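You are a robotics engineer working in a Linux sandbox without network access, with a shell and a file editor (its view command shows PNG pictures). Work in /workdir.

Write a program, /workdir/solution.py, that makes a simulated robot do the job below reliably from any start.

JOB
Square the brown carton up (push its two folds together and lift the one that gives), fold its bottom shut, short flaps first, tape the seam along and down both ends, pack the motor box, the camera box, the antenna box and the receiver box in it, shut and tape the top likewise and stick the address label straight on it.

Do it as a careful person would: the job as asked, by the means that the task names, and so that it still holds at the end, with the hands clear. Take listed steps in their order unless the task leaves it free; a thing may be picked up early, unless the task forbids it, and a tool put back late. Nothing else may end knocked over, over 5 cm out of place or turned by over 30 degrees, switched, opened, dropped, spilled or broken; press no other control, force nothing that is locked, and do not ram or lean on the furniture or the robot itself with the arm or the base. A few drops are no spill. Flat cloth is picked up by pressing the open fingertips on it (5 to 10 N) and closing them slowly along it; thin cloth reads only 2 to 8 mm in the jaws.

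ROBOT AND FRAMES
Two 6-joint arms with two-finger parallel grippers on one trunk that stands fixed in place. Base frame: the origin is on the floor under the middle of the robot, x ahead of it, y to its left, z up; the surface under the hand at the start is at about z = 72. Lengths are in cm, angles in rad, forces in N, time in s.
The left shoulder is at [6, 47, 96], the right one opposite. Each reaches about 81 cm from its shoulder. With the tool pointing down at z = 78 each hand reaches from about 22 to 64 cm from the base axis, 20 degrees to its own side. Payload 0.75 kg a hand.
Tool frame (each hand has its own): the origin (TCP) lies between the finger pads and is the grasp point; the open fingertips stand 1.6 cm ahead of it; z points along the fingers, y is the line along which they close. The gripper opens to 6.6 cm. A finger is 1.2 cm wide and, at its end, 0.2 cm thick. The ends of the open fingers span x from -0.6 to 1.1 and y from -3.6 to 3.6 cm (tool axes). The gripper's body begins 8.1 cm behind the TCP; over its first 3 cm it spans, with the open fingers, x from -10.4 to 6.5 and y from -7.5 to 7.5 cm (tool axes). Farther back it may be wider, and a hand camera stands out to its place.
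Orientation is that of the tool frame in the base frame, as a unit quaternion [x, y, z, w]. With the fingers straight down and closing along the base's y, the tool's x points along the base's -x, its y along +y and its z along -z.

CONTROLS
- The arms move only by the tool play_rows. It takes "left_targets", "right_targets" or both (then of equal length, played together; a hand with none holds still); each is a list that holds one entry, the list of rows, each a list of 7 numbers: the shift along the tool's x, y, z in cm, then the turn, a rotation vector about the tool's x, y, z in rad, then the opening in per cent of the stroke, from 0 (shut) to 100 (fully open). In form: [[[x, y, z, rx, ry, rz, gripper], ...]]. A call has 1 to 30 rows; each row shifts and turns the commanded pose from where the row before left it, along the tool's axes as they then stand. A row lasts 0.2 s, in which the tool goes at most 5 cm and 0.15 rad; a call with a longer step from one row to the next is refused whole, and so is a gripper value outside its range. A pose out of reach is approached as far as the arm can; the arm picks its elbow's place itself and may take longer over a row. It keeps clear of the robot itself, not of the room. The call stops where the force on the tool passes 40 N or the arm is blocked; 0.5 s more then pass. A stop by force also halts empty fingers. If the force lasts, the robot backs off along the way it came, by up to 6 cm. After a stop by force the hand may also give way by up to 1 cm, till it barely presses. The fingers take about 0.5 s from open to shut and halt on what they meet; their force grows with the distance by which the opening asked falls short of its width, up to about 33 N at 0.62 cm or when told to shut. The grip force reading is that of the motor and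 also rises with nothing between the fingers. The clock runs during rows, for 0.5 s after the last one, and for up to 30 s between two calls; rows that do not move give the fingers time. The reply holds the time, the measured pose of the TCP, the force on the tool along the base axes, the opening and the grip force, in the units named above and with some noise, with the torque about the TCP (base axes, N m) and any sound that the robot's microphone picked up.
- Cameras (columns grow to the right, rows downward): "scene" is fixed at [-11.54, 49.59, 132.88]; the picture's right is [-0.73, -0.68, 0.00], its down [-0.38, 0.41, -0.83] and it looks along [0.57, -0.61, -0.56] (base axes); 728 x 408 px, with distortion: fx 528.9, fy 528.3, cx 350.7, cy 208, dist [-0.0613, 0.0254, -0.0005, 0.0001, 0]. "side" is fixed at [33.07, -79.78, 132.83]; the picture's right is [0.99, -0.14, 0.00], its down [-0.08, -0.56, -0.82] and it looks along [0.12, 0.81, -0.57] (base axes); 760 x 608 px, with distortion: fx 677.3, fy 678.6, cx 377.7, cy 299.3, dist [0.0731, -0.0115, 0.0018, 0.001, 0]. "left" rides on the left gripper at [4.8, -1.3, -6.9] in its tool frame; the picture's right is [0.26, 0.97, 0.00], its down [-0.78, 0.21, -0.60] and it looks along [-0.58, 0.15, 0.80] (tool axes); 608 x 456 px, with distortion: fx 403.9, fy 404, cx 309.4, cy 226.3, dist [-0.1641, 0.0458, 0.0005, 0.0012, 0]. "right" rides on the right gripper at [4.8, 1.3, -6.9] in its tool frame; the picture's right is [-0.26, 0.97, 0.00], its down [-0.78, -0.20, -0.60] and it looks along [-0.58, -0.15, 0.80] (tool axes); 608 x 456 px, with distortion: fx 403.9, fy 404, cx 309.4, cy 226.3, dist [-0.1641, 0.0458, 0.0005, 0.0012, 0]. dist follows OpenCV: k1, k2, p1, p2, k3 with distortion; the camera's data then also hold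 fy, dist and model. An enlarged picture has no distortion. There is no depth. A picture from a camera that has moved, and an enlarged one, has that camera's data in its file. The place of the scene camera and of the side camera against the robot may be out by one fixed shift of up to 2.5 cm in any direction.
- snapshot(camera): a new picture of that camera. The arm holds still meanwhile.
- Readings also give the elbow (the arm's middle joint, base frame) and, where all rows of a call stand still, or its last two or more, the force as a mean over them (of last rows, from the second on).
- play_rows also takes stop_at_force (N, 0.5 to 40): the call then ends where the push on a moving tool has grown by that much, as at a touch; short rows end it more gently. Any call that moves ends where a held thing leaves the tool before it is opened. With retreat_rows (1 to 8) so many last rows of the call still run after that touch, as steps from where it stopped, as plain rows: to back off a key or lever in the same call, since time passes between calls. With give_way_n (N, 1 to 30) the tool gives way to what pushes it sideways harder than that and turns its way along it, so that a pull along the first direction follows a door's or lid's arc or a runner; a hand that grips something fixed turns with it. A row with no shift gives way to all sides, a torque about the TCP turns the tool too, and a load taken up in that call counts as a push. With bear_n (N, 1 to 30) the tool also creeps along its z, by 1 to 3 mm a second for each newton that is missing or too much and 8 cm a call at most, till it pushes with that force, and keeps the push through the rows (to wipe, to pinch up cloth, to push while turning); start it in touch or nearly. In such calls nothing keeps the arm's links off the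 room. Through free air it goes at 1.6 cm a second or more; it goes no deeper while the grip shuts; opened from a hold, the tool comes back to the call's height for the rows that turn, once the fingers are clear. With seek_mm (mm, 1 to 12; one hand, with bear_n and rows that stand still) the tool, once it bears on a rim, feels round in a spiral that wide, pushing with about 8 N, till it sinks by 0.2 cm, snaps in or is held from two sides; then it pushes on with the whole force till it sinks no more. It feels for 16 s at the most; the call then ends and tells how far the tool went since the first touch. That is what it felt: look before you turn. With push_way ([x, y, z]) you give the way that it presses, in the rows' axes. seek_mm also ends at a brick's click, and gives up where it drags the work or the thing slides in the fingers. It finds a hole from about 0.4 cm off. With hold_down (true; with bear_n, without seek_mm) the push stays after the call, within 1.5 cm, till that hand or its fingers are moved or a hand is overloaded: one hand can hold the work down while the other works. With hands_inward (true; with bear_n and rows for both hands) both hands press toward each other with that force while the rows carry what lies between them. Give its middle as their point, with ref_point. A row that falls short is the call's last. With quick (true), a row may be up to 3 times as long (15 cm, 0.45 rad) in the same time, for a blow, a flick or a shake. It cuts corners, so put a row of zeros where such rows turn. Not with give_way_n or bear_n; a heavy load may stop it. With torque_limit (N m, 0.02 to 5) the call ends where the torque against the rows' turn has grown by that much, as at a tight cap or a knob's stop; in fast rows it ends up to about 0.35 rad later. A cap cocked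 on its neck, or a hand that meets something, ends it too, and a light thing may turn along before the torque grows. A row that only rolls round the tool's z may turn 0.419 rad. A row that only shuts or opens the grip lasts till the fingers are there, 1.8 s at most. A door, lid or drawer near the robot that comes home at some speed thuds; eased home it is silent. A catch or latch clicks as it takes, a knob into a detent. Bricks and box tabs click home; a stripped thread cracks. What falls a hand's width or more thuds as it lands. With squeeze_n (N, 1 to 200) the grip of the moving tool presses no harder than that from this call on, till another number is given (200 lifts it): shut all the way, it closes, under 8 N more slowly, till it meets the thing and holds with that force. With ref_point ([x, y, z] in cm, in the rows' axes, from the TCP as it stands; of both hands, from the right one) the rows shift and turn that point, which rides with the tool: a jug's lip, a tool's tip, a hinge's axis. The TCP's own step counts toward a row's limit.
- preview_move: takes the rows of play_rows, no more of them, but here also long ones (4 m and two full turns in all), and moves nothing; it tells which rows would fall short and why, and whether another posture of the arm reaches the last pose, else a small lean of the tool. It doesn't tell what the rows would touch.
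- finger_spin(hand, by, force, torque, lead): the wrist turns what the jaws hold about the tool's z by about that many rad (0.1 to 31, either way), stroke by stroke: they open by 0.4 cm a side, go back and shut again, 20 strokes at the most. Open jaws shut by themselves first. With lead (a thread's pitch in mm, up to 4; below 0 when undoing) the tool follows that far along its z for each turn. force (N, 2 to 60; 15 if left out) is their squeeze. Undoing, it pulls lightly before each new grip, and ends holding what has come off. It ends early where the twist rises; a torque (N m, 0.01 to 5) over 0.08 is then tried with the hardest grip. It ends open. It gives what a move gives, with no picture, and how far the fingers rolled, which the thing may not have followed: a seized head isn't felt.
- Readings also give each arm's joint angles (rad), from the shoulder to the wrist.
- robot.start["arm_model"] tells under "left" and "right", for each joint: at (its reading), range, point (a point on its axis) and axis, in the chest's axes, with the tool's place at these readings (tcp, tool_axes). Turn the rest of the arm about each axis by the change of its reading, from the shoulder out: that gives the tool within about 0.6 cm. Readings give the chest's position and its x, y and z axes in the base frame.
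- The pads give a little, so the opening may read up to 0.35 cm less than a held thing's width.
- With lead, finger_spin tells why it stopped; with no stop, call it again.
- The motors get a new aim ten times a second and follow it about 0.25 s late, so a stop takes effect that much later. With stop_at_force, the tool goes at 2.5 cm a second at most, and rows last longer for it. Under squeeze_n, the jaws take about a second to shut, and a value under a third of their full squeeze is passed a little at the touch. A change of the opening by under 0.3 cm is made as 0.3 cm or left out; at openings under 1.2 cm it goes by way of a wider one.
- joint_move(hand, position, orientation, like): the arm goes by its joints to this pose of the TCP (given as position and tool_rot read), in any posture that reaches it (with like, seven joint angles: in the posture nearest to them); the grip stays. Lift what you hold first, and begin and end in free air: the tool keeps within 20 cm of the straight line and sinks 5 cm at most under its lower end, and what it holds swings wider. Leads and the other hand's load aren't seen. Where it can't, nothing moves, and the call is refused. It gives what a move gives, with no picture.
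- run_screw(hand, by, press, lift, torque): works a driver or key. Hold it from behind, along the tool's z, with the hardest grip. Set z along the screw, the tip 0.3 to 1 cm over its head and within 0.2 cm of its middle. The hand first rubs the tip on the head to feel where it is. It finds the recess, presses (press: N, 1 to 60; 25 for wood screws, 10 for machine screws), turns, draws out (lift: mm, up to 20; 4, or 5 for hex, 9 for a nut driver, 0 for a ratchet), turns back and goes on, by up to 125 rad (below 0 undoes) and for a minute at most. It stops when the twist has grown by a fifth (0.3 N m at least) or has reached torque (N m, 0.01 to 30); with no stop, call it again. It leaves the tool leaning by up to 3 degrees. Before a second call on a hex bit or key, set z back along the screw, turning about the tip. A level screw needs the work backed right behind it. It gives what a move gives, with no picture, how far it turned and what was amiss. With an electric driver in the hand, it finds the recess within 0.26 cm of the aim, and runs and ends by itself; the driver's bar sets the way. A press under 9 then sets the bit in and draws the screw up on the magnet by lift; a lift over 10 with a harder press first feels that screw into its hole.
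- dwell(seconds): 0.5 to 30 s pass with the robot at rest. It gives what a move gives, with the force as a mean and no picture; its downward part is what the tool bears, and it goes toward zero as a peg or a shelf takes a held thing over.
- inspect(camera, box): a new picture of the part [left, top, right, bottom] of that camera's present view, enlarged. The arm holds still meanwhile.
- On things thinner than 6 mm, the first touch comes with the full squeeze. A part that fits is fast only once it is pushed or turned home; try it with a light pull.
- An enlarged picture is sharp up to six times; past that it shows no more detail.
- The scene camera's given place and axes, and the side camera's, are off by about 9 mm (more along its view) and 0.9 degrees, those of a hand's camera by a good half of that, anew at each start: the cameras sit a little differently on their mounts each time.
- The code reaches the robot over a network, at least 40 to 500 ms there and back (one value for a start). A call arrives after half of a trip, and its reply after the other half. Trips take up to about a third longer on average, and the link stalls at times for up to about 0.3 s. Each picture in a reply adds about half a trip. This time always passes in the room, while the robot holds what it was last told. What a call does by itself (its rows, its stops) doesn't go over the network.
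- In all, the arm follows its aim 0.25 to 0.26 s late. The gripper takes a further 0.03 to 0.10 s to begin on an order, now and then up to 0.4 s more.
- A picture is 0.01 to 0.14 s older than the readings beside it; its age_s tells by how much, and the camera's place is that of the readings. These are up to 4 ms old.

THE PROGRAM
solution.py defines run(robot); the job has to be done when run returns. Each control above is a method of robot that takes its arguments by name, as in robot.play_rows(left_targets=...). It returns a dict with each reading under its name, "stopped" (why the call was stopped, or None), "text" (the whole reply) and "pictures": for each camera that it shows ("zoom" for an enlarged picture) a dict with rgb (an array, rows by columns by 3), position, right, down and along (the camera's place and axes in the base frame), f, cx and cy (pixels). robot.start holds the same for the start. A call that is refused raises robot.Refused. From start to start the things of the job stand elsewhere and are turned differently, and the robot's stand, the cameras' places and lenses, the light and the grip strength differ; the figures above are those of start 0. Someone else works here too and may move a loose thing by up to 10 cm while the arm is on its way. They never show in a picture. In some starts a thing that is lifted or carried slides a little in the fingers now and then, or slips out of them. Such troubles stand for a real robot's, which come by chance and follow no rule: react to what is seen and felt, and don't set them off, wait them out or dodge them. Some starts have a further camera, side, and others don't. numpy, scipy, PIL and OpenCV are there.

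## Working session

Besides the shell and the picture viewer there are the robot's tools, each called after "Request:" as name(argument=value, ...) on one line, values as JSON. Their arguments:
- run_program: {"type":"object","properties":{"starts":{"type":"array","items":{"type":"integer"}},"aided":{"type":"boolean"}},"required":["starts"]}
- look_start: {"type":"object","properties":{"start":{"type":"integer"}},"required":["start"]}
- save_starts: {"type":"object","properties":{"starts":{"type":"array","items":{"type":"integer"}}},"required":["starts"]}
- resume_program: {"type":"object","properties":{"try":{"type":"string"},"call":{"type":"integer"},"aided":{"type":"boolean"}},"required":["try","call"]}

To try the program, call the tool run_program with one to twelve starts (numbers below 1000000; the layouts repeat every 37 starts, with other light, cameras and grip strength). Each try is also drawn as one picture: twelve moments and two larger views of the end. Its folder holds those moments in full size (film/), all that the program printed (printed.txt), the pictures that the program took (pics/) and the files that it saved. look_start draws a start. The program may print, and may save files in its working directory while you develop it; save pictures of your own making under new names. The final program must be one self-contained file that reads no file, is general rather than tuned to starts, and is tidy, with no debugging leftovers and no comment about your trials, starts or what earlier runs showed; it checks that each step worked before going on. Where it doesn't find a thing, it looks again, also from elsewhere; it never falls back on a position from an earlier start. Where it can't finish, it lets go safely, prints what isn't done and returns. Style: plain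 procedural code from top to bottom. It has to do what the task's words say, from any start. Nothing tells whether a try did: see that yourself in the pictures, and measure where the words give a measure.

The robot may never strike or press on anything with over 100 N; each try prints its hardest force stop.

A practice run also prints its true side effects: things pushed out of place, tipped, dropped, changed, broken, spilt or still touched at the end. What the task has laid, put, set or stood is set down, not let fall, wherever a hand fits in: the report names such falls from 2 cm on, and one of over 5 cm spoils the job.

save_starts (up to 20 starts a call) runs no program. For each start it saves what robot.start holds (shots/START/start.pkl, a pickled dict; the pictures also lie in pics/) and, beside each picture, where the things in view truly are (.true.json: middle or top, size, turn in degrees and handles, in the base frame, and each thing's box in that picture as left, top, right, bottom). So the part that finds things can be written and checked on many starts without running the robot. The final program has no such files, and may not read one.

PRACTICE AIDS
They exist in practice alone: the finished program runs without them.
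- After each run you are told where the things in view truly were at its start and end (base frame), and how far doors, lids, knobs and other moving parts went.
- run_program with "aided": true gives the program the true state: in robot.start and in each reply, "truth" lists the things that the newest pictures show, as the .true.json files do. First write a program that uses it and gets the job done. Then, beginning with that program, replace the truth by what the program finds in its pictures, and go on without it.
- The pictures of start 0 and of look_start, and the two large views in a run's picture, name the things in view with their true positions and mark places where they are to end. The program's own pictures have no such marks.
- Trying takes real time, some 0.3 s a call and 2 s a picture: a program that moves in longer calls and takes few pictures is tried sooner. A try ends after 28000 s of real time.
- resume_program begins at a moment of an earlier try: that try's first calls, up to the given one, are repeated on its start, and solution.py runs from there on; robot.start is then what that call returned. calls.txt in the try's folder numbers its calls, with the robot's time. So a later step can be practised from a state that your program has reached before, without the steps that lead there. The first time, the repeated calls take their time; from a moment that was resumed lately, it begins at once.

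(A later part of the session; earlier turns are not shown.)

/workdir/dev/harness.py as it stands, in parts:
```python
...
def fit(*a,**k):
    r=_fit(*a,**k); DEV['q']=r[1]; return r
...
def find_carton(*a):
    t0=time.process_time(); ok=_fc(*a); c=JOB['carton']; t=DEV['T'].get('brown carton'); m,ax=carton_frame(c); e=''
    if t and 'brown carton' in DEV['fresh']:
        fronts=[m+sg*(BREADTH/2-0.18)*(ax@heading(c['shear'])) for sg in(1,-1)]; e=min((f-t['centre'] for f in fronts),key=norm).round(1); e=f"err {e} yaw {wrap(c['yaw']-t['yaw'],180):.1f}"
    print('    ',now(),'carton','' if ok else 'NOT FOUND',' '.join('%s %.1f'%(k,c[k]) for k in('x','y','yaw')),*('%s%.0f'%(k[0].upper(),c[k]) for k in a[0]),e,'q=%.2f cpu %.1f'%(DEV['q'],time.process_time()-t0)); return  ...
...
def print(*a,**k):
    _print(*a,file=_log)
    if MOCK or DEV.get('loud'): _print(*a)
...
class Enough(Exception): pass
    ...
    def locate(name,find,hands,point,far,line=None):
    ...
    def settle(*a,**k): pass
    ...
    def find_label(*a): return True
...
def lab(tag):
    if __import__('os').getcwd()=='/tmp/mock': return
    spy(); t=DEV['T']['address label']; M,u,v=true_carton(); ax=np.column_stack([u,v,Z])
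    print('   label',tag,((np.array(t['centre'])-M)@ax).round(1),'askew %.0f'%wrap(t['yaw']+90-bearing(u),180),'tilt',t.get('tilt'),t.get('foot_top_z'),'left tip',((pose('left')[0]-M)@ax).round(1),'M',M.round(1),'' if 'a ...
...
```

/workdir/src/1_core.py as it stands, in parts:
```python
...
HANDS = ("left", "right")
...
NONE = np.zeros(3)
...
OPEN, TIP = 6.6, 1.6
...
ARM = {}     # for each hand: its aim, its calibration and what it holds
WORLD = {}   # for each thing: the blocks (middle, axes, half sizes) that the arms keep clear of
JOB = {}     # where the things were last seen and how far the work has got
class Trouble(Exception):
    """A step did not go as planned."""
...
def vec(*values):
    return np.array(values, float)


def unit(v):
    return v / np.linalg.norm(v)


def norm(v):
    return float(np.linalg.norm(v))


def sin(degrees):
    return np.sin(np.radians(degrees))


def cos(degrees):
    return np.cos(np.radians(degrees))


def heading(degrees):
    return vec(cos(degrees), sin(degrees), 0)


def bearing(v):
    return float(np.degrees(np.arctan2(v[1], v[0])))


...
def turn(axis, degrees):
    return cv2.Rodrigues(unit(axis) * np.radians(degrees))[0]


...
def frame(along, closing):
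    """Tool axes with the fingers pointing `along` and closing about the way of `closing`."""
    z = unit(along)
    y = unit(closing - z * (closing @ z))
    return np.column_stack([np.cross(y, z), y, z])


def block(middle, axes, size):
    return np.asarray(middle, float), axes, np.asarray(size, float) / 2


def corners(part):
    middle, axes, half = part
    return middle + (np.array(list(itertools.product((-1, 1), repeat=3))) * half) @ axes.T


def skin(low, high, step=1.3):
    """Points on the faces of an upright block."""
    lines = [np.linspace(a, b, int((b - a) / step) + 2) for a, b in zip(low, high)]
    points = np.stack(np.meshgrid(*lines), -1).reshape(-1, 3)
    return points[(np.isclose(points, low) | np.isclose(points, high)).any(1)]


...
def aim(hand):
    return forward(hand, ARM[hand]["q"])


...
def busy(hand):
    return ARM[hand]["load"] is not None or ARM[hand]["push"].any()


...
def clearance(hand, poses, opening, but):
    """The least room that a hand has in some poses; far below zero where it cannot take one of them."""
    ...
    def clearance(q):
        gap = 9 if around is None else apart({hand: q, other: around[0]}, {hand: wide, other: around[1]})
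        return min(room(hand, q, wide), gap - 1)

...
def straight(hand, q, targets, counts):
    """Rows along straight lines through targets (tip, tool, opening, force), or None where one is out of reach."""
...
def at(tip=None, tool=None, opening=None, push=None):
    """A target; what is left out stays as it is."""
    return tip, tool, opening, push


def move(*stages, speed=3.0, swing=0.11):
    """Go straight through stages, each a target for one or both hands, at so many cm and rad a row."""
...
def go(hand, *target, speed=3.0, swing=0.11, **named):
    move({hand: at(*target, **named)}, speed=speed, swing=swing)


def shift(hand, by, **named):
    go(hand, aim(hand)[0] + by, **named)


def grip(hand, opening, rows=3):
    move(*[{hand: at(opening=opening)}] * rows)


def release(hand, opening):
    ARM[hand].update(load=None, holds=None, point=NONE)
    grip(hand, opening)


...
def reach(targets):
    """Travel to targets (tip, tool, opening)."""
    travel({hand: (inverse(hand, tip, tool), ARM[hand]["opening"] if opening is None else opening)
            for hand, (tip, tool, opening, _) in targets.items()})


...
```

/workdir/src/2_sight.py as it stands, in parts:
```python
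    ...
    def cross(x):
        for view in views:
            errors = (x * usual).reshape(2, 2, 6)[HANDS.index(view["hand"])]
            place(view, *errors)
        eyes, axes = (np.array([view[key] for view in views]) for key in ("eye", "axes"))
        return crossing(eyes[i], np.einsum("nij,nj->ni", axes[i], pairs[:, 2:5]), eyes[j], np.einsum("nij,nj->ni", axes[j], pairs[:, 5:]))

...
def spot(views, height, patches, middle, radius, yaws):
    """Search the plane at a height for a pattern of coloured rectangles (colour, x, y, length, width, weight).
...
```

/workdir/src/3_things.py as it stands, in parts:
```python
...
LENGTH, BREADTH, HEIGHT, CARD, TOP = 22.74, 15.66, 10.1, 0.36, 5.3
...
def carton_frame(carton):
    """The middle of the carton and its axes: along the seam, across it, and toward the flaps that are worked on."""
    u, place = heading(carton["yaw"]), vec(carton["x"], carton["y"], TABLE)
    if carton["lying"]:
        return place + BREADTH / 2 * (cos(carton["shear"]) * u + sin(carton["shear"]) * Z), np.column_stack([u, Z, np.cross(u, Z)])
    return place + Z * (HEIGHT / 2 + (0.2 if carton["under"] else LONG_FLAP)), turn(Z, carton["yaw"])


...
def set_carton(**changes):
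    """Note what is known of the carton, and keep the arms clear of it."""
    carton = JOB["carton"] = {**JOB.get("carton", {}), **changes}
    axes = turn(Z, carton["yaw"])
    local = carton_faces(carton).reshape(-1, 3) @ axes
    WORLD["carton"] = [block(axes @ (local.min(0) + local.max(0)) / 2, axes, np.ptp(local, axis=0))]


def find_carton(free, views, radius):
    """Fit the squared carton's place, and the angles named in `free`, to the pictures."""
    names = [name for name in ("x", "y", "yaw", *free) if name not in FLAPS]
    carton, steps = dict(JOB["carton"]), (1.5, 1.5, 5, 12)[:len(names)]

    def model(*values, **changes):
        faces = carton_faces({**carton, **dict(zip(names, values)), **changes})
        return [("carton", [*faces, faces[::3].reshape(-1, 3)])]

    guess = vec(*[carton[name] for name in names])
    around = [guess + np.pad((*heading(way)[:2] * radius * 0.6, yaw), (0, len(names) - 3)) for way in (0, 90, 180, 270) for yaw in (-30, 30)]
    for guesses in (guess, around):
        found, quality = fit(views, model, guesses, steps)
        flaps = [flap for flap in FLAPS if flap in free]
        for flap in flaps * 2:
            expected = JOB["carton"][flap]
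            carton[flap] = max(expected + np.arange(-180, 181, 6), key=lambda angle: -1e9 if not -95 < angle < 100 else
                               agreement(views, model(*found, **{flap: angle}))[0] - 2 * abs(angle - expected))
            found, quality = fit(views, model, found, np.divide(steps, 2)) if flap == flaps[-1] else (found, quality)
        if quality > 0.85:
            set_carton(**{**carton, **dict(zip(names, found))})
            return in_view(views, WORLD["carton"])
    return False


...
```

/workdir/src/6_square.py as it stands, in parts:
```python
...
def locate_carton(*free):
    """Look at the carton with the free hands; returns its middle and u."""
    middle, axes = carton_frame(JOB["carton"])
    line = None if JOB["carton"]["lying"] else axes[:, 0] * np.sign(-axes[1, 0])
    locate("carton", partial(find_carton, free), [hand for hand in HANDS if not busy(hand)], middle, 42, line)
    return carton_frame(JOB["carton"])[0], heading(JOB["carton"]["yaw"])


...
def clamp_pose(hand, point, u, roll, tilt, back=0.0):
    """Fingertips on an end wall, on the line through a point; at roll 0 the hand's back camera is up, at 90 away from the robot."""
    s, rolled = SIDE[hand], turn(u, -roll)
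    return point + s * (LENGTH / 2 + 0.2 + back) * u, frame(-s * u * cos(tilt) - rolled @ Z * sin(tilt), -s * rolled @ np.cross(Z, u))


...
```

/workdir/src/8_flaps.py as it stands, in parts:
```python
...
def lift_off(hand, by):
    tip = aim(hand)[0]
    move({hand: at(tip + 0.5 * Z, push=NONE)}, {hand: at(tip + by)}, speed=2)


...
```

```bash
cd /workdir && cat src/5_boxes.py src/8_flaps.py src/9a_pack.py
```

```text
# ---------------------------------------------------------------- the boxes

PARKING = {"antenna box": (3.5, 4.8), "receiver box": (3.5, -4.8), "motor box": (13.5, 4.8), "camera box": (13.5, -4.8)}


def locate_box(name, hands):
    middle = JOB[name][0]
    hand = min(hands, key=lambda hand: norm(middle - shoulder(hand)) + 5 * SIDE[hand])
    return locate(name, lambda views, radius: find_box(name, views, middle, radius), [hand], middle + 2 * Z, 30)


def box_pose(place, tip, tool):
    """A pose given in the axes of a box that stands at a place (middle of its foot, yaw), put in the base frame."""
    middle, yaw = place
    return middle + turn(Z, yaw) @ tip, turn(Z, yaw) @ tool


def best_grasp(name, place):
    """The roomiest way to take a box from the table: (merit, hand, tip, tool, opening), in the axes of the box."""
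    size = vec(*BOXES[name][1])
    options = []
    for across, skew, roll, tilt, slide, spare in itertools.product(
            (X, -X, Y, -Y), (0, -18, 18), (0, -13, 13), (0, -20, 20, -35, 35, -48, 48), (0, -1, 1), (2.4, 1.3)):
        closing, along = turn(Z, skew) @ across, np.cross(across, Z)
        wide = abs(across @ size) / cos(skew) / cos(roll) + 2 * abs(sin(skew))
        if wide < 5.8:
            tool = turn(along, roll) @ frame(np.cross(closing, Z) * sin(tilt) - Z * cos(tilt), closing)
            opening = min(wide + spare, OPEN)
            tip = (Z * max(size[2] - 2.2, 0.95, 0.8 + opening / 2 * abs(sin(roll)))
                   + along * (slide * (abs(along @ size) / 2 - 1.4) + along @ tool[:, 2]))
            awkward = 0.01 * abs(tilt) + 0.25 * abs(slide) + 0.02 * abs(skew) + 0.04 * abs(roll)
            options.append((0.5 * (opening - wide) - awkward, tip, tool, opening))
    best = (-9.0, None, None, None, None)
    for (merit, tip, tool, opening), hand in itertools.product(sorted(options, key=lambda option: -option[0]), HANDS):
        if merit + 1.5 > best[0]:
            clear = clearance(hand, [above(*box_pose(place, tip, tool), rise) for rise in (0, 3, 6)], opening, (name, "carton"))
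            if clear > 0.15:
                merit += min(clear, 1.5) - 0.1 * (box_pose(place, tip, tool)[1][:, 0] @ vec(1, 0, 1) > 0)
                best = max(best, (merit, hand, tip, tool, opening), key=lambda option: option[0])
    return best


def best_push(name):
    """The push that brings a box to the best place for a grasp: (merit there, hand, tool, from, to)."""
    (middle, yaw), size = JOB[name], vec(*BOXES[name][1])
    points = middle + skin(size * (-0.5, -0.5, 0), size * (0.5, 0.5, 1)) @ turn(Z, yaw).T
    best = (-9.0, None, None, None, None)
    for way in map(heading, range(0, 360, 30)):
        if middle[0] + 6 * way[0] < min(middle[0], 38) or min(gap(points + k * way, (name, "table", "carton")) for k in (2, 4, 6)) < 0.8:
            continue
        rim = (size[:2] / 2 / (np.abs(way @ turn(Z, yaw))[:2] + 1e-6)).min()
        pushes = []
        for hand, tilt, azimuth, roll in itertools.product(HANDS, (10, 25, 38, 48), (-50, -25, 0, 25, 50), (0, 90, -90)):
            lean = bearing(middle - shoulder(hand)) + azimuth
            tool = frame(heading(lean) * sin(tilt) - Z * cos(tilt), heading(lean + 90 + roll))
            start = middle + Z - (rim + 1.5 + max(0, -way @ tool[:, 2]) * 1.5 * size[2]) * way
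            poses = [above(start, tool, rise) for rise in (0, 3, 6)] + [(start + 4 * way, tool), (start + 7.5 * way, tool)]
            clear = clearance(hand, poses, 0, (name, "carton"))
            if clear > 0.8 and clearance(hand, poses[:2], 0, ("carton",)) > 0.3:
                pushes.append((min(clear, 2) - 0.02 * tilt, hand, tool, start, start + 7.5 * way))
        if pushes:
            merit = best_grasp(name, (middle + 5 * way, yaw))[0] - 0.5 * (gap(points + 5 * way, set(WORLD) - {"carton"}) < 0.5)
            best = max(best, (merit, *max(pushes, key=lambda push: push[0])[1:]), key=lambda option: option[0])
    return best


def push_box(hand, tool, start, end):
    reach({hand: at(*above(start, tool, 6), 0)})
    go(hand, *above(start, tool, 1.5))
    settle(hand)
    move({hand: at(start)}, {hand: at(end)}, speed=1.2)
    move({hand: at(end + unit(start - end))}, {hand: at(*above(end + unit(start - end), tool, 6))})


def take_box(name, views, hand, tip, tool, opening):
    """Take a box by a grasp given in its axes and lift it clear."""
    size, (middle, yaw) = vec(*BOXES[name][1]), JOB[name]
    reach({hand: at(*above(*box_pose(JOB[name], tip, tool), 6), opening)})
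    if not find_box(name, views + [picture(hand)], middle, 3) or norm(JOB[name][0] - middle) > 1.2:
        raise Trouble(f"the {name} is no longer where it was")
    JOB[name] = JOB[name][0], yaw + wrap(JOB[name][1] - yaw, 90 if size[0] == size[1] else 180)
    grasp = box_pose(JOB[name], tip, tool)
    go(hand, *above(*grasp, 3))
    settle(hand)
    go(hand, *grasp, speed=1.2)
    grip(hand, 0, 4)
    check_hold(hand, name)
    ARM[hand].update(load=(skin(size * (-0.5, -0.5, 0), size * (0.5, 0.5, 1)) - tip) @ tool, holds=(name, tip, tool, opening))
    WORLD.pop(name, None)
    go(hand, *above(*grasp, 6), speed=1.5)
    check_hold(hand, name)


def check_hold(hand, name):
    if width(hand) < 1.5:
        raise Trouble(f"the {hand} hand does not hold the {name}")


def put_on_deck(hand):
    """Set the box that a hand holds on its place on the robot's deck."""
    name, tip, tool, opening = ARM[hand]["holds"]
    size, options = vec(*BOXES[name][1]), []
    for yaw in range(0, 360, 90):
        place = vec(*PARKING[name], DECK), yaw
        poses = [above(*box_pose(place, tip, tool), rise) for rise in (0, 6)]
        if clearance(hand, poses, opening, ("deck",)) > 0.5:
            askew = 9 * (yaw % 180 > 0 and size[0] > size[1])
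            options.append((effort(inverse(hand, *poses[1]), ARM[hand]["q"]) + 3 * max(0, poses[1][1][0, 2]) + askew, yaw))
    if not options:
        raise Trouble(f"there is no room for the {name} on the deck")
    place = vec(*PARKING[name], DECK), min(options)[1]
    tip, tool = box_pose(place, tip, tool)
    reach({hand: at(tip + 6 * Z, tool)})
    go(hand, tip + 1.5 * Z)
    go(hand, tip - 0.1 * Z, speed=0.7)
    check_hold(hand, name)
    release(hand, opening)
    JOB[name], WORLD[name] = place, placed(*place[0], place[1], [(Z * size[2] / 2, size)])
    go(hand, *above(tip, tool, 6))


def park_box(name):
    """Put a box on the robot's deck, out of the carton's way and in reach of the right hand."""
    for pushes in range(4):
        views = locate_box(name, HANDS)
        if JOB[name][0][2] == DECK:
            return
        merit, hand, tip, tool, opening = best_grasp(name, JOB[name])
        better, *push = best_push(name) if merit < 1.6 and pushes < 3 else (merit,)
        if better < merit + 0.4:
            break
        push_box(*push)
    if hand is None:
        raise Trouble(f"no hand can get at the {name}")
    take_box(name, views, hand, tip, tool, opening)
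    put_on_deck(hand)
# ---------------------------------------------------------------- the flaps

def flap_axes(outward, angle):
    """The way along a flap from its hinge and the normal of its outer face."""
    return Z * cos(angle) - outward * sin(angle), outward * cos(angle) + Z * sin(angle)


def spring(stiffness, angle, lever):
    """The force with which a flap that is folded for the first time pushes back."""
    return stiffness * np.radians(0.425 * abs(angle) + 5.4) / lever


def short_flap_stage(middle, u, angle, off=0.0, rise=0.0):
    """Each hand's inner finger on a short flap; past the level, the outer finger closes on the wall and pinches the fold."""
    v, stage = np.cross(Z, u), {}
    opening = OPEN if angle <= 90 else np.clip(4.8 * sin(angle) - 0.3 * cos(angle) + np.interp(angle, (100, 125), (1.6, 0.3)), 1.2, OPEN)
    force = spring(50, angle, 4.8) if angle > -5 and not off else 0
    for hand in HANDS:
        along, normal = flap_axes(SIDE[hand] * u, angle)
        tip = middle + SIDE[hand] * (11.2 + opening / 2) * u + 3.5 * v + (5.25 + rise) * Z + 4.8 * along + (0.3 + off) * normal
        stage[hand] = at(tip, frame(v * sin(25) - Z * cos(25), -u), opening, -force * (normal if angle < 90 else Z * sin(angle)))
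    return stage


def fold_short_flaps(middle, u):
    """Fold both short flaps right in, so that they spring back to about level."""
    stage = partial(short_flap_stage, middle, u)
    reach(stage(-20, 2, 2))
    move(stage(-20, 1))
    settle(*HANDS)
    move(*[stage(angle) for angle in range(-17, 169, 5)], *[{hand: at(*target[:2], 0, NONE) for hand, target in stage(175).items()}] * 4)
    move(*[{hand: at(opening=4.6, push=NONE) for hand in HANDS}] * 3)
    move(stage(100, 1), stage(60, 3), stage(60, 3, 8), speed=1.5)
    set_carton(left=95, right=95)


def long_flap_point(top, outward, angle, off=0.0):
    """Where a fingertip bears on a long flap, and the force that folds it there; `top` is a point of the seam."""
    along, normal = flap_axes(outward, angle)
    lever = np.interp(angle, (55, 90), (5.8, 4.8))
    start = min(JOB["carton"]["far" if outward[0] > 0 else "near"], 0)
    moment = np.interp(angle, (start - 5, start / 2 + 10, 90), (0, 22, 33)) * (off <= 0)
    if angle < 0:
        return top + (7.95 + off) * outward + LONG_FLAP * along - 1.8 * Z, -moment / (LONG_FLAP * cos(angle) - 1) * outward
    return top + 7.65 * outward + lever * along + (0.3 + off) * normal, -moment / lever * normal


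def far_flap_target(top, u, angle, off=0.0):
    """The right hand's shut fingertips on the far flap; they end nearly upright, so that they grip the card."""
    v, lean = np.cross(Z, u), np.interp(angle, (40, 90), (26, 12))
    tip, push = long_flap_point(top, v, angle, off)
    return at(tip, frame(-u * sin(lean) - 0.1 * v - Z * cos(lean), -u), 0, push)


def near_flap_target(top, u, angle, opening, aside=0.0, push=NONE):
    """The left hand astride the near flap; `aside` is how far the middle of the hand stands toward the seam."""
    v = np.cross(Z, u)
    return at(long_flap_point(top, -v, angle, -0.3)[0] + aside * v, frame(u - Z, -v), opening, push)


def lift_off(hand, by):
    tip = aim(hand)[0]
    move({hand: at(tip + 0.5 * Z, push=NONE)}, {hand: at(tip + by)}, speed=2)


def fold_long_flaps(top, u):
    """Fold each long flap down while the other hand holds the carton against the push; they spring back about half way."""
    v, near, far = np.cross(Z, u), JOB["carton"]["near"], min(JOB["carton"]["far"], 0) - 5
    left, right = top - 3 * u, top + u
    hold, start = near_flap_target(left, u, near, OPEN), far_flap_target(right, u, far, 2)
    reach({"left": at(*above(*hold[:2], 8), OPEN), "right": at(*above(start[0] + 3 * Z, start[1], 4), 0)})
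    move({"left": hold, "right": start}, speed=1.5)
    settle(*HANDS, within=0.3)
    targets = [(k, far_flap_target(right, u, far * k)) for k in np.linspace(1, 0, 11)]
    move(*[{"right": target, "left": near_flap_target(left, u, near * k, OPEN * max(0, 1.25 * k - 0.25), 0, -target[3])} for k, target in targets])
    targets = [far_flap_target(right, u, angle) for angle in range(0, 91, 5)]
    move(*[{"right": target, "left": at(push=-(target[3] @ v) * v)} for target in targets])
    move({"right": at(push=-14 * Z)}, *[{"left": near_flap_target(left, u, 0, OPEN * k, 3 * k)} for k in (0.3, 0.6, 1)])
    pushes = [(angle, long_flap_point(left, -v, angle)[1]) for angle in range(0, 91, 5)]
    move(*[{"left": near_flap_target(left - u, u, angle, OPEN, 3.1 + 0.2 * sin(angle), push), "right": at(push=-14 * Z - 0.8 * (push @ v) * v)}
           for angle, push in pushes], speed=2)
    move({"left": at(push=-15 * Z)})
    lift_off("right", 8 * Z + 5 * u)
    lift_off("left", 8 * Z)
    set_carton(near=50, far=50)


def fold_flaps():
    """Fold the short flaps and then the long ones, till the pictures show all four folded."""
    for _ in range(5):
        middle, u = centre_carton(*FLAPS)
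        near, right, far, left = (JOB["carton"][flap] for flap in FLAPS)
        if min(near, far) > 35:
            return
        if min(left, right) < 60 and max(near, far) < 20:
            fold_short_flaps(middle, u)
        else:
            fold_long_flaps(middle + 5.5 * Z, u)
    raise Trouble("the flaps do not stay folded")


def hold_flaps(top, u):
    """Press both long flaps down near the left end, with one of the left hand's fingers on each."""
    tool, point = frame(u - Z, -np.cross(Z, u)), top - 8 * u
    reach({"left": at(point + 9 * Z, tool, OPEN)})
    go("left", point + 5 * Z)
    settle("left")
    move({"left": at(point + 3 * Z, push=-3 * Z)}, *[{"left": at(point + 0.2 * Z, opening=5, push=-16 * Z)}] * 2, speed=0.7)
    set_carton(near=90, far=90)
    if not -1.3 < (pose("left")[0] - top)[2] < 1.2:
        raise Trouble("the long flaps do not lie flat")


# ---------------------------------------------------------------- packing

PACKING = {"motor box": (2.2, -3.5), "camera box": (2.3, 3.4), "antenna box": (-5.7, -3.4), "receiver box": (-4.9, 2.6)}
FLOOR = TABLE + 0.8


def splay_point(top, outward, angle, off=0.0):
    """Where a fingertip bears on the inner face of a long flap that leans outward, and the force that bends it there."""
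    along, normal = flap_axes(outward, -angle)
    lever = np.interp(angle, (40, 80), (5.6, 4.2))
    return top + 7.65 * outward + lever * along - (0.4 + off) * normal, np.interp(angle, (-5, 10, 90), (0, 23, 33)) / lever * normal * (not off)


def splay_long_flaps(middle, u):
    """Bend both long flaps outward, so that a hand fits in between them."""
    v, top, near = np.cross(Z, u), middle + 5.5 * Z, JOB["carton"]["near"]

    def far_target(angle, off=0.0):
        tip, push = splay_point(top + 0.5 * u, v, angle, off)
        lean = np.interp(angle, (20, 70), (26, 10))
        return at(tip, frame(-u * sin(lean) + 0.15 * v - Z * cos(lean), -u), 0, push)

    def near_target(angle):
        tip, push = splay_point(top - 1.5 * u, -v, angle)
        opening = np.interp(angle, (10, 45), (1, 3.4))
        return at(tip - (opening / 2 + 0.2) * v, frame(u - Z, -v), opening, push)

    left = top - 2.5 * u
    hold, start = near_flap_target(left, u, near, OPEN), far_target(0, 1.8)
    reach({"left": at(*above(*hold[:2], 8), OPEN), "right": at(*above(*start[:2], 6), 0)})
    move({"left": hold, "right": start}, speed=1.5)
    settle(*HANDS, within=0.3)
    move(*[{"left": near_flap_target(left, u, near * k, OPEN * k)} for k in (0.8, 0.6, 0.4, 0.2, 0, 0)])
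    targets = [far_target(angle) for angle in range(-5, 81, 5)]
    move(*[{"right": target, "left": at(push=-(target[3] @ v) * v - 3 * Z)} for target in targets])
    press = (targets[-1][3] @ Z) * Z
    move(*[{"left": target, "right": at(push=press - 0.8 * (target[3] @ v) * v)} for target in map(near_target, range(5, 81, 5))])
    move({hand: at(aim(hand)[0] + 0.5 * Z, push=NONE) for hand in HANDS}, {hand: at(aim(hand)[0] + 8 * Z - 2 * SIDE[hand] * v) for hand in HANDS}, speed=1.5)
    set_carton(near=-38, far=-38)


def pack_box(name):
    """Set a box down in its corner of the carton; the hand leans toward the middle, where there is room for it."""
    middle, u = centre_carton(*FLAPS)
    if max(JOB["carton"]["near"], JOB["carton"]["far"]) > -18:
        splay_long_flaps(middle, u)
        middle, u = centre_carton(*FLAPS)
    (along, across), size, v = PACKING[name], vec(*BOXES[name][1]), np.cross(Z, u)
    views = locate_box(name, ["right"])
    grasps = [(Z * max(size[2] - 1.8, 0.9) - (abs(along) - np.clip(abs(along), 2.5, 3.3)) * end * X, frame(-Z, -end * Y)) for end in (1, -1)]
    opening = min(size[1] + 2.2, OPEN)
    tip, tool = max(grasps, key=lambda grasp: min(1, clearance("right", [above(*box_pose(JOB[name], *grasp), rise) for rise in (0, 6)], opening, (name, "deck")))
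                    - 0.1 * box_pose(JOB[name], *grasp)[1][0, 0])
    take_box(name, views, "right", tip, tool, opening)
    axes = turn(u, 12.5 * np.sign(across)) @ turn(Z, bearing(along * tool[0, 0] * u))
    foot = vec(*middle[:2], FLOOR + 0.11 * size[1]) + along * u + across * v
    tip, tool = foot + axes @ tip, axes @ tool
    reach({"right": at(tip + 21 * Z, tool)})
    go("right", tip + 12 * Z)
    settle("right")
    go("right", tip + 2 * Z, speed=1.5)
    go("right", tip - 0.2 * Z, speed=0.6)
    check_hold("right", name)
    if (pose("right")[0] - tip)[2] > 1:
        go("right", tip + 21 * Z, speed=2)
        raise Trouble(f"something is in the way of the {name}")
    release("right", size[1] + 1)
    JOB[name] = foot, bearing(u)
    go("right", tip + 8 * Z, speed=2)
    total, count = agreement([picture("right")], [(BOXES[name][0], [corners(block(foot + size[2] / 2 * Z, turn(Z, bearing(u)), size))])])
    go("right", tip + 19 * Z)
    print('   in carton', total / (count + 1), count)
    if total <= -0.6 * count:
        raise Trouble(f"the {name} is not to be seen in the carton")
```

```bash
cd /workdir && cat src/9_tape.py; cat dev/mock.py
```

```text
# ---------------------------------------------------------------- taping

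GRASP, NOSE, ROLLER = vec(-6.8, -1.6, -0.5), vec(15.4, -1.6, -2.4), vec(14.4, -5.05, 0)
PAD = 1.1


def locate_gun():
    middle = JOB["gun"][0]
    return locate("tape gun", lambda views, radius: find_gun(views, middle, radius), ["right"], middle, 36)


def gun_arc(place, angle, share=1.0):
    """The hand on the handle while the gun stands on its nose at an angle; the gun swivels between the pads."""
    origin, axes = place[0], turn(Z, place[1])
    tool = axes @ turn(Y, -np.interp(angle, (0, 80), (0, 35))) @ frame(-Z, Y)
    return origin + axes @ (NOSE + share * turn(Y, angle) @ (GRASP - NOSE)), tool


def hung_gun(swivel, slide):
    """The gun's origin and axes in the tool's axes; at a swivel of 0 it is in line with the fingers."""
    axes = turn(Y, swivel) @ np.column_stack([Z, Y, -X])
    return vec(0.2, 0, -PAD) - axes @ (GRASP + vec(slide, 0, PAD)), axes


def note_gun(swivel, slide):
    origin, axes = hung_gun(swivel, slide)
    load = np.vstack([middle + skin(-half, half, 2) @ axes.T for middle, _, half in gun_parts(origin, axes)])
    ARM["right"].update(load=load, holds=("gun",), point=origin + axes @ ROLLER)
    JOB["hung"] = swivel, slide


def take_gun():
    """Take the gun by its handle and lift it till it hangs from the fingers."""
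    views = locate_gun()
    tip, tool = gun_arc(JOB["gun"], 0)
    reach({"right": at(tip + 7 * Z, tool, 4.5)})
    seen = JOB["gun"][0]
    if not find_gun(views + [picture("right")], seen, 3) or norm(JOB["gun"][0] - seen) > 2:
        raise Trouble("the tape gun is no longer where it was")
    tip, tool = gun_arc(JOB["gun"], 0)
    go("right", tip + 3.5 * Z, tool)
    settle("right")
    go("right", tip, speed=1.2)
    grip("right", 0, 4)
    check_gun()
    note_gun(-11, 0)
    WORLD.pop("gun", None)
    move(*[{"right": at(*gun_arc(JOB["gun"], angle))} for angle in range(10, 81, 10)], speed=1.5)
    tip, tool = aim("right")
    go("right", tip + 6 * Z - 8 * heading(JOB["gun"][1]), speed=1.5)
    go("right", tool=frame(-Z, tool[:, 1]))
    check_gun()


def measure_gun():
    """See by its roll of tape how the gun hangs between the fingers."""
    check_gun()
    ARM["right"]["load"] = None
    view, (tip, tool) = picture("right"), pose("right")
    view["hidden"] |= cv2.resize(cv2.dilate((tint(view, "red") > 0).astype(np.uint8), np.ones((3, 3), np.uint8)), view["hidden"].shape[::-1]) > 0

    def model(swivel, slide):
        origin, axes = hung_gun(swivel, slide)
        return gun_layers(tip + tool @ origin, tool @ axes)[1:]

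    hung, quality = fit([view], model, [(-12, 0), (0, 0)], (3, 0.5))
    print('   hung', hung, quality)
    note_gun(hung[0] if quality > 0.5 else -11, 0)
    if quality <= 0.5:
        raise Trouble("the tape gun does not hang as it should")


def check_gun():
    if not 1.5 < width("right") < 3:
        raise Trouble("the right hand does not hold the tape gun")


def lay_gun_down():
    """Stand the gun on its nose where it came from and lower its handle."""
    home = JOB["gun home"]
    tip, tool = gun_arc(home, 85)
    back = -heading(home[1])
    reach({"right": at(tip + 6 * Z + 8 * back, frame(-Z, tool[:, 1]))})
    move({"right": at(tip + 3 * Z, tool)}, speed=1.5)
    move(*[{"right": at(*gun_arc(home, angle, 0.985))} for angle in (85, 75, 60, 45, 30, 15, 0)], speed=1.3)
    release("right", 4.5)
    shift("right", 8 * Z)
    JOB["gun"], WORLD["gun"] = home, gun_parts(home[0], turn(Z, home[1]))


def roller_pose(point, u, lean):
    """The right hand's pose that puts the middle of the roller at a point, with the gun leaning along u."""
    axes = turn(np.cross(Z, u), lean) @ np.column_stack([-Z, -u, np.cross(Z, u)])
    tool = axes @ hung_gun(*JOB["hung"])[1].T
    return point - tool @ ARM["right"]["point"], tool


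def run_tape(top, u):
    """Roll tape from the middle of the seam over the right end and down it, and cut it off."""
    def roller(along, rise, lean, push=NONE):
        return {"right": at(*roller_pose(top + along * u + rise * Z, u, lean), push=push)}

    reach(roller(24, 5, 10))
    measure_gun()
    move(roller(6, 5, 25), roller(-2, 3, 25))
    settle("right")
    move(*[roller(-2, 0.6, 25, -4 * Z)] * 2, speed=0.5); see('down')
    tip, tool = pose("right")
    note_gun(JOB["hung"][0], ((top - tip - tool @ ARM["right"]["point"])[2] + 1.2) / cos(25)); print('  slide',JOB['hung'])
    move(roller(-2, 1.2, 25, -7 * Z))
    move(roller(9, 1.2, 33, -7 * Z), speed=0.8); see('edge')
    move(roller(11, 1.1, 38, -3 * Z), speed=0.8, swing=0.06)
    move(roller(13.2, 0.5, 46), speed=0.8, swing=0.06)
    move(roller(14, -1.8, 60), speed=0.8, swing=0.06); see('c3')
    move(roller(12.5, -2, 62, -5 * u), speed=0.8, swing=0.06)
    move(roller(12.5, -6, 66, -6 * u), speed=0.6); see('tab')
    move(*[roller(12.5 + out, -6, lean, -3 * u) for out, lean in ((0, 50), (0.05, 40), (0.5, 30))], speed=1.2, swing=0.06)
    move(roller(22, -6, 30), speed=0.8); see('off')
    move(roller(22, 3, 20))


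def shows_tape(top, u, view):
    """Whether the right half of the seam and the end below it differ in colour from the card on both sides."""
    v, colours = np.cross(Z, u), shade(view)[..., :2]
    colours[view["hidden"][::2, ::2]] = np.nan
    for middle, way in [(top + along * u, u) for along in (0, 5, 9)] + [(top + LENGTH / 2 * u - 2.8 * Z, 0.7 * Z)]:
        patch = middle + np.stack(np.meshgrid(*[np.linspace(-1, 1, 7)] * 2), -1) @ (way, v)
        pixels = [(project(view, patch + across * v) / 2).astype(np.float32) for across in (0, -5.3, 5.3)]
        strip, *sides = (np.median(cv2.remap(colours, where, None, cv2.INTER_NEAREST, borderValue=(np.nan,) * 2), axis=(0, 1)) for where in pixels)
        contrasts = [norm(strip - side) for side in sides if np.isfinite(strip - side).all()]
        print('   contrast', np.round(contrasts, 2))
        if min(contrasts, default=0) < 0.045:
            return False
    return (view["eye"] - top) @ u > LENGTH / 2 + 6


def tape_half():
    """Tape the right half of the seam and down the right end."""
    middle, u = centre_carton(*FLAPS)
    top = middle + 5.5 * Z
    hold_flaps(top, u)
    take_gun()
    run_tape(top, u)
    lift_off("left", 5 * Z)
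    lay_gun_down()
    locate("tape", lambda views, _: shows_tape(top, u, views[0]), ["right"], top + 6 * u, 34, u)
#!/usr/bin/env python3
"kinematic dry run of solution.py: mock.py START [ck.pkl]"
import sys,os,runpy,pickle,json,glob,copy,numpy as np
from scipy.spatial.transform import Rotation as Rot
sys.path.insert(0,'/workdir/dev'); import lib1 as L
s=sys.argv[1]; os.makedirs('/tmp/mock',exist_ok=True); os.chdir('/tmp/mock')
class Refused(Exception): pass
class Robot:
    Refused=Refused
    def __init__(s_):
        s_.start=pickle.load(open(f'/workdir/shots/{s}/start.pkl','rb'))
        s_.r={k:v for k,v in s_.start.items() if k not in('pictures','truth')}; s_.r['pictures']={}; s_.r['text']=''; s_.n=0
        if len(sys.argv)>2: s_.r=pickle.load(open('/workdir/runs/'+sys.argv[2],'rb'))['reply']; s_.r.pop('truth',0); s_.start={**s_.start,**s_.r,'pictures':s_.start['pictures']}
        s_.P={h:L.read_pose(h,s_.r) for h in L.HANDS}
    def play_rows(s_,**kw):
        r=s_.r=copy.deepcopy(s_.r); s_.n+=1; r['stopped']=None
        for h in L.HANDS:
            rows=kw.get(h+'_targets')
            if not rows: continue
            p,R=s_.P[h]; q=L.joints(h,r); assert len(rows[0])<=30
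            for x in rows[0]:
                x=np.array(x); assert np.linalg.norm(x[:3])<=5 and np.linalg.norm(x[3:6])<=0.15,x
                p=p+R@x[:3]; R=R@Rot.from_rotvec(x[3:6]).as_matrix(); q2=L.ik(h,p,R,q)
                if q2 is None: print('MOCK: out of reach',h,p); continue
                if np.abs(q2-q).max()>0.45: print('MOCK: joint jump',h,q,q2)
                q=q2
            s_.P[h]=(p,R); r[h+'_position']=list(p); r[h+'_tool_rot']=list(Rot.from_matrix(R).as_quat()); r[h+'_joint angles']=list(np.insert(q,2,0)); r[h+'_width']=x[6]*.066
            n=len(rows[0])
        r['time_s']=round(r['time_s']+0.2*n+0.7,1); return r
    def snapshot(s_,camera): return dict(text='',stopped=None,pictures={camera:s_.start['pictures'].get(camera)})
    def dwell(s_,seconds): return s_.r
R=Robot(); runpy.run_path('/workdir/solution.py')['run'](R); print('MOCK OK',R.n,'calls',R.r['time_s'],'s')
```

```bash
cd /workdir && cat > src/9b_label.py <<'E'


# ---------------------------------------------------------------- the label

def label_pose(middle, yaw, pitch, skew, roll, back=0.0):
    """The left hand's pinch on the near end of a label, which slopes away from it by `pitch`."""
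    tool = turn(Z, yaw) @ turn(Y, pitch) @ turn(Z, skew) @ frame(X, roll * Z)
    return middle - 3.3 * heading(yaw) - back * unit(tool[:, 2] * (1, 1, 0)), tool


def label_place(side):
    """Where the leaflet shows the label: in the middle of one of the top's long flaps."""
    middle, axes = carton_frame(JOB["carton"])
    return middle + axes @ vec(0, 3.6 * side, TOP)


def best_pinch():
    """The roomiest way to take the label and lay it on: (merit, pitch at the feeder, side of the seam, pitch there, skew, roll)."""
    options = []
    for skew, roll in itertools.product((0, -20, 20, -40, 40, -60, 60), (1, -1)):
        def taking(pitch):
            poses = [label_pose(JOB["label"][0] + rise * Z, JOB["label"][1], pitch, skew, roll, back) for back, rise in ((0, 0), (3, 0), (4, 6))]
            return min(clearance("left", poses, 2.6, ("label", "feeder")), clearance("left", poses[1:], 2.6, ("label",)), 2) - 0.03 * pitch

        def laying(way):
            poses = [label_pose(label_place(way[0]) + rise * Z, JOB["carton"]["yaw"], way[1], skew, roll, back) for back, rise in ((0, 2), (4, 2), (0, 8))]
            return min(clearance("left", poses, 0, ()), 1.2) - 0.02 * way[1]

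        pitch, way = max((13, 22, 32), key=taking), max(itertools.product((-1, 1), (25, 35, 45)), key=laying)
        options.append((taking(pitch) + laying(way) - 0.015 * abs(skew), pitch, *way, skew, roll))
    print('   pinch', max(options))
    return max(options)


def push_carton_aside():
    """Push the shut carton a little to the right, away from the feeder."""
    middle, u = carton_frame(JOB["carton"])[0], heading(JOB["carton"]["yaw"])
    tip, tool = clamp_pose("left", middle + 3 * Z, u, 0, 10, 2.5)
    reach({"left": at(tip + 5 * Z, tool, OPEN)})
    move({"left": at(tip)}, {"left": at(tip + 7 * u, push=3 * u)}, {"left": at(tip + 4 * u, push=NONE)}, speed=1.2)
    shift("left", 5 * Z - u)
    set_carton(x=middle[0] + 4.5 * u[0], y=middle[1] + 4.5 * u[1])


def take_label():
    """Pinch the end of the label that stands out of the feeder and peel it off."""
    def hold(back, rise=0.0):
        return label_pose(JOB["label"][0] + rise * Z, JOB["label"][1], pitch, *pinch[2:], back)

    for pushes_left in (2, 1, 0):
        locate_carton()
        place = JOB["label"][0]
        locate("label", lambda views, radius: find_label(views, place, radius), ["left"], place, 30)
        merit, pitch, *pinch = best_pinch()
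        if merit > 1.6 or not pushes_left:
            break
        push_carton_aside()
    reach({"left": at(*hold(4, 6), 2.6)})
    go("left", *hold(3))
    settle("left")
    go("left", *hold(0), speed=0.7)
    settle("left")
    grip("left", 0, 4)
    shift("left", 6 * Z - 4 * heading(JOB["label"][1]), speed=0.7)
    WORLD.pop("label", None)
    ARM["left"]["load"] = skin((-1.5, -3, -4), (7.5, 3, 0), 2) @ turn(Z, JOB["label"][1]).T @ aim("left")[1]
    JOB["pinch"] = pinch
    shift("left", 4 * Z); lab('taken')


def locate_laid_label(slope):
    """Where the label lies on the carton and by what angle it is askew; its left end is raised by a slope."""
    def sheet(x, y, yaw):
        return [("white", [corners(block((x, y, place[2] + 4.5 * sin(slope)), turn(Z, yaw) @ turn(Y, slope), (9, 6, 0.05)))])]

    def find(views, radius):
        if not find_carton((), views, radius):
            return False
        middle, yaw = label_place(JOB["pinch"][0]), JOB["carton"]["yaw"]
        patches = [("white", 0, 0, 9, 6, 1), ("brown", 0, 0, 9, 6, -1), ("brown", 0, 0, 14, 8, 2)]
        JOB["laid"], quality = fit(views, sheet, spot(views, middle[2], patches, middle, 3, yaw + np.arange(-30, 31, 10)), (0.6, 0.6, 4), 0.3)
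        print('   laid', JOB['laid'], quality, JOB['laid'] - (*middle[:2], yaw))
        return quality > 0.2 and norm(JOB["laid"][:2] - middle[:2]) < 3.5

    place = label_place(JOB["pinch"][0])
    locate("label", find, [hand for hand in HANDS if not busy(hand)], place, 40)
    return vec(*JOB["laid"][:2], place[2]), JOB["laid"][2] - JOB["carton"]["yaw"]


def press_label(points, opening):
    """Press the label down with the right hand's fingertips at one point after another, and stay on the last."""
    u = heading(JOB["carton"]["yaw"])
    reach({"right": at(points[0] + 5 * Z, frame(-u * sin(14) - Z * cos(14), np.cross(Z, u)), opening)})
    go("right", points[0] + 1.5 * Z)
    settle("right")
    for before, point in zip(points[:1] + points, points):
        hovers = [{"right": at(place + 1.5 * Z, push=NONE)} for place in (before, point)]
        move(*hovers, *[{"right": at(point, push=-12 * Z)}] * 3, speed=0.8)


def lay_label():
    """Lay the label on the top and straighten it; the right hand holds it down while the left one comes off its glue."""
    def hold(rise, back=0.0):
        return label_pose(place + rise * Z, yaw, *pinch, back)

    if ARM["left"]["load"] is None:
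        take_label()
    _, u = locate_carton()
    side, *pinch = JOB["pinch"]
    place, yaw = label_place(side), bearing(u)
    reach({"left": at(*hold(8))})
    ARM["left"]["load"] = np.zeros((1, 3))
    for tries_left in (2, 1, 0):
        go("left", *hold(5.4))
        settle("left")
        go("left", *hold(1.4), speed=0.7); lab('down')
        try:
            laid, askew = locate_laid_label(12)
        except Trouble:
            ARM["left"]["load"] = None
            raise
        if (abs(askew) < 3 and norm(laid - label_place(side)) < 1) or not tries_left:
            break
        shift("left", 4 * Z, speed=1)
        place, yaw = place + label_place(side) - laid, yaw - askew
    press_label([laid + 3.2 * u, laid + 0.6 * u], 0); lab('pressed')
    release("left", 0.8)
    go("left", *hold(1.6, 4), speed=0.5)
    shift("left", 7 * Z - 5 * u)
    lift_off("right", 5 * Z); lab('free')


def smooth_label():
    """Press the whole label down, and see that it lies straight."""
    laid, _ = locate_laid_label(0)
    for opening, reaching in ((0, 3), (3.6, -3.4)):
        press_label([laid + along * heading(JOB["laid"][2]) for along in (reaching, 0, -reaching)], opening)
        lift_off("right", 5 * Z)
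    lab('end')
    if abs(locate_laid_label(0)[1]) > 10:
        raise Trouble("the label is askew")
E
sed -i 's/if quality > 0.85:/if quality > 0.8:/' src/3_things.py
sed -i 's/    def locate_laid_label(slope): return carton_frame(JOB\[.carton.\])\[0\]+TOP\*Z,0/    def locate_laid_label(slope): p=label_place(JOB["pinch"][0]); JOB["laid"]=vec(*p[:2],-90); return p,0/' dev/harness.py
LOUD=1 dev/r 098_start0/ck_lay_label1.pkl && python3 dev/mock.py 0 098_start0/ck_lay_label1.pkl | tail
```

```text
06:27:08
   pinch (2.01, 13, -1, 25, -20, -1)
CHECKPOINT smooth_label1 call 676 t=1144.4 real=1
CHECKPOINT travel1 call 688 t=1174.4 real=2
CHECKPOINT end call 689 t=1178.1 real=2
END travel1 t 1178.1 calls 689 real 2
MOCK OK 36 calls 1178.1 s
```

Request:
resume_program(try="098_start0", call=653, aided=true)

```text
start 0: the program ran to its end; ended at 1231 s after 87 calls; force stops 0; side effects: none; picture: runs/102_start0/film.png
truly, at the start (base frame, cm): brown carton middle [44.3, -10.8, 72.2], turned -108.0 degrees; motor box middle [37.4, 23.9, 74.0], turned 157.0 degrees; brown carton inside top [40.1, -9.4, 79.8], turned -108.0 degrees; camera box middle [31.3, 6.9, 73.8], turned 117.0 degrees; antenna box middle [46.6, 22.0, 73.4], turned -79.0 degrees; receiver box middle [41.0, 9.2, 73.2], turned 88.0 degrees; address label middle [56.1, 13.2, 79.5], turned -66.0 degrees; label feeder middle [59.6, 14.8, 75.7], turned -66.0 degrees; brown carton left bottom flap middle [37.3, -4.9, 72.8], turned to 0.0 degrees (shut 90.0, open 0.0); brown carton back bottom flap middle [31.3, -22.4, 73.1], turned to 0.0 degrees (shut 90.0, open 0.0); brown carton front bottom flap middle [35.9, -8.1, 72.2], turned to 0.0 degrees (shut 90.0, open 0.0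); brown carton back wall middle [39.8, -25.1, 73.1], turned to 178.0 degrees (shut 90.0, open 0.0); brown carton right bottom flap middle [30.6, -25.8, 72.4], turned to -0.0 degrees (shut 90.0, open 0.0); brown carton left wall middle [45.4, -7.5, 72.8], turned to 2.0 degrees (shut 90.0, open 0.0); brown carton right wall middle [38.7, -28.4, 72.4], turned to 2.0 degrees (shut 90.0, open 0.0); brown carton back top flap middle [48.2, -27.8, 73.1], turned to 0.0 degrees (shut 90.0, open 0.0)
truly, at the end (base frame, cm): brown carton middle [43.3, -15.4, 77.2], turned -111.0 degrees; address label middle [33.0, -10.6, 82.5], turned 156.0 degrees; brown carton left top flap middle [38.8, -5.8, 81.5], turned to 95.8 degrees (shut 90.0, open 0.0); brown carton left wall middle [40.1, -2.2, 77.2], turned to 89.0 degrees (shut 90.0, open 0.0); brown carton back top flap middle [32.4, -11.4, 82.3], turned to 90.3 degrees (shut 90.0, open 0.0); brown carton front top flap middle [39.7, -14.0, 82.3], turned to 90.5 degrees (shut 90.0, open 0.0); brown carton back wall middle [28.9, -10.0, 77.2], turned to 91.0 degrees (shut 90.0, open 0.0); brown carton right top flap middle [33.3, -19.5, 81.8], turned to 91.7 degrees (shut 90.0, open 0.0); label feeder middle [59.6, 14.8, 75.7], turned -66.0 degrees; brown carton right wall middle [32.0, -23.1, 77.2], turned to 89.0 degrees (shut 90.0, open 0.0)
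truly, parts that move: brown carton left bottom flap turns from 90 (shut) to 0 (open) degrees: 0 at the start, 0 to 0 on the way, 0 at the end; brown carton back bottom flap turns from 90 (shut) to 0 (open) degrees: 0 at the start, 0 to 90 on the way, 90 at the end; brown carton front bottom flap turns from 90 (shut) to 0 (open) degrees: 0 at the start, 0 to 0 on the way, 0 at the end; brown carton back wall turns from 90 (shut) to 0 (open) degrees: 178 at the start, 91 to 178 on the way, 91 at the end; brown carton right bottom flap turns from 90 (shut) to 0 (open) degrees: -0 at the start, -0 to -0 on the way, -0 at the end; brown carton left wall turns from 90 (shut) to 0 (open) degrees: 2 at the start, 2 to 89 on the way, 89 at the end; brown carton right wall turns from 90 (shut) to 0 (open) degrees: 2 at the start, 2 to 89 on the way, 89 at the end; brown carton back top flap turns from 90 (shut) to 0 (open) degrees: 0 at the start, 0 to 90.5 on the way, 90.3 at the end
.2
     1168.3 label err [30.6 15.1] yaw 157.3 q=0.63 cpu 0.2 
   pinch (-98.69, 13, -1, 25, 0, 1)
     1180.8 carton  x 36.0 y -11.9 yaw -110.5 err [-0.1  0.8  0. ] yaw 0.5 q=0.88 cpu 0.3
     1183.7 find_label label NOT FOUND q=0.25
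     1186.6 find_label label NOT FOUND q=0.35
     1188.1 find_label label NOT FOUND q=0.35
     1189.4 find_label label NOT FOUND q=0.35
TROUBLE 1189.4 call 710 lay_label:1897 > take_label:1843 > locate:979 the label is not to be seen
   at t=1189.4 l p=[47.9  8.3 98.6] p-aim=[ 0.04 -0.22  0.04] lag=[ 0  2 -5  9 13 -3] F=[ 2. -3.  3.] w=6.61
   at t=1189.4 r p=[ 36.7 -39.4 106.4] p-aim=[ 0.21 -0.19  0.19] lag=[ 9  5 -1 -2 11 -1] F=[-7. -2. -5.] w=6.58
lay label: the label is not to be seen
     1198.8 carton  x 36.0 y -12.0 yaw -110.2 err [-0.1  0.8  0. ] yaw 0.8 q=0.88 cpu 0.2
     1201.7 find_label label NOT FOUND q=0.28
     1204.4 find_label label NOT FOUND q=0.71
     1205.9 find_label label NOT FOUND q=0.71
     1207.0 find_label label NOT FOUND q=0.71
TROUBLE 1207.0 call 723 lay_label:1897 > take_label:1843 > locate:979 the label is not to be seen
   at t=1207.0 l p=[47.9  8.3 98.5] p-aim=[-0.01 -0.17 -0.04] lag=[ 0  2 -4  2 11 -3] F=[ 1. -0.  3.] w=6.61
   at t=1207.0 r p=[ 36.7 -39.3 106.4] p-aim=[ 0.16 -0.13  0.25] lag=[ 14   7  -1 -13  10  13] F=[-6.  0. -3.] w=6.58
lay label: the label is not to be seen
     1216.3 carton  x 36.0 y -11.9 yaw -110.0 err [-0.1  0.9  0. ] yaw 1.0 q=0.88 cpu 0.2
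     1219.4 find_label label NOT FOUND q=0.26
     1222.2 find_label label NOT FOUND q=0.76
     1223.7 find_label label NOT FOUND q=0.76
     1224.9 find_label label NOT FOUND q=0.76
TROUBLE 1224.9 call 736 lay_label:1897 > take_label:1843 > locate:979 the label is not to be seen
   at t=1224.9 l p=[47.8  8.4 98.7] p-aim=[-0.11 -0.13  0.16] lag=[-2  4  0 -3  3  1] F=[ 2. -2.  3.] w=6.61
   at t=1224.9 r p=[ 36.7 -39.3 106.4] p-aim=[ 0.19 -0.13  0.22] lag=[11  4  1 -8  8  5] F=[-6. -2. -4.] w=6.58
lay label: the label is not to be seen
   carton [43.3, -15.4, 77.2] -111.0 90 Bt=90.3 Ft=90.5 Lt=95.8 Rt=91.7
Stopped, because the label is not to be seen. Not done: sticking the label on.
CHECKPOINT end call 740 t=1230.6 real=114
END lay_label1 t 1230.6 calls 740 real 114 
 lay_label1@681 locate_laid_label>locate: the label is not to be seen 
 lay_label1@710 take_label>locate: the label is not to be seen 
 lay_label1@723 take_label>locate: the label is not to be seen 
 lay_label1@736 take_label>locate: the label is not to be seen
```

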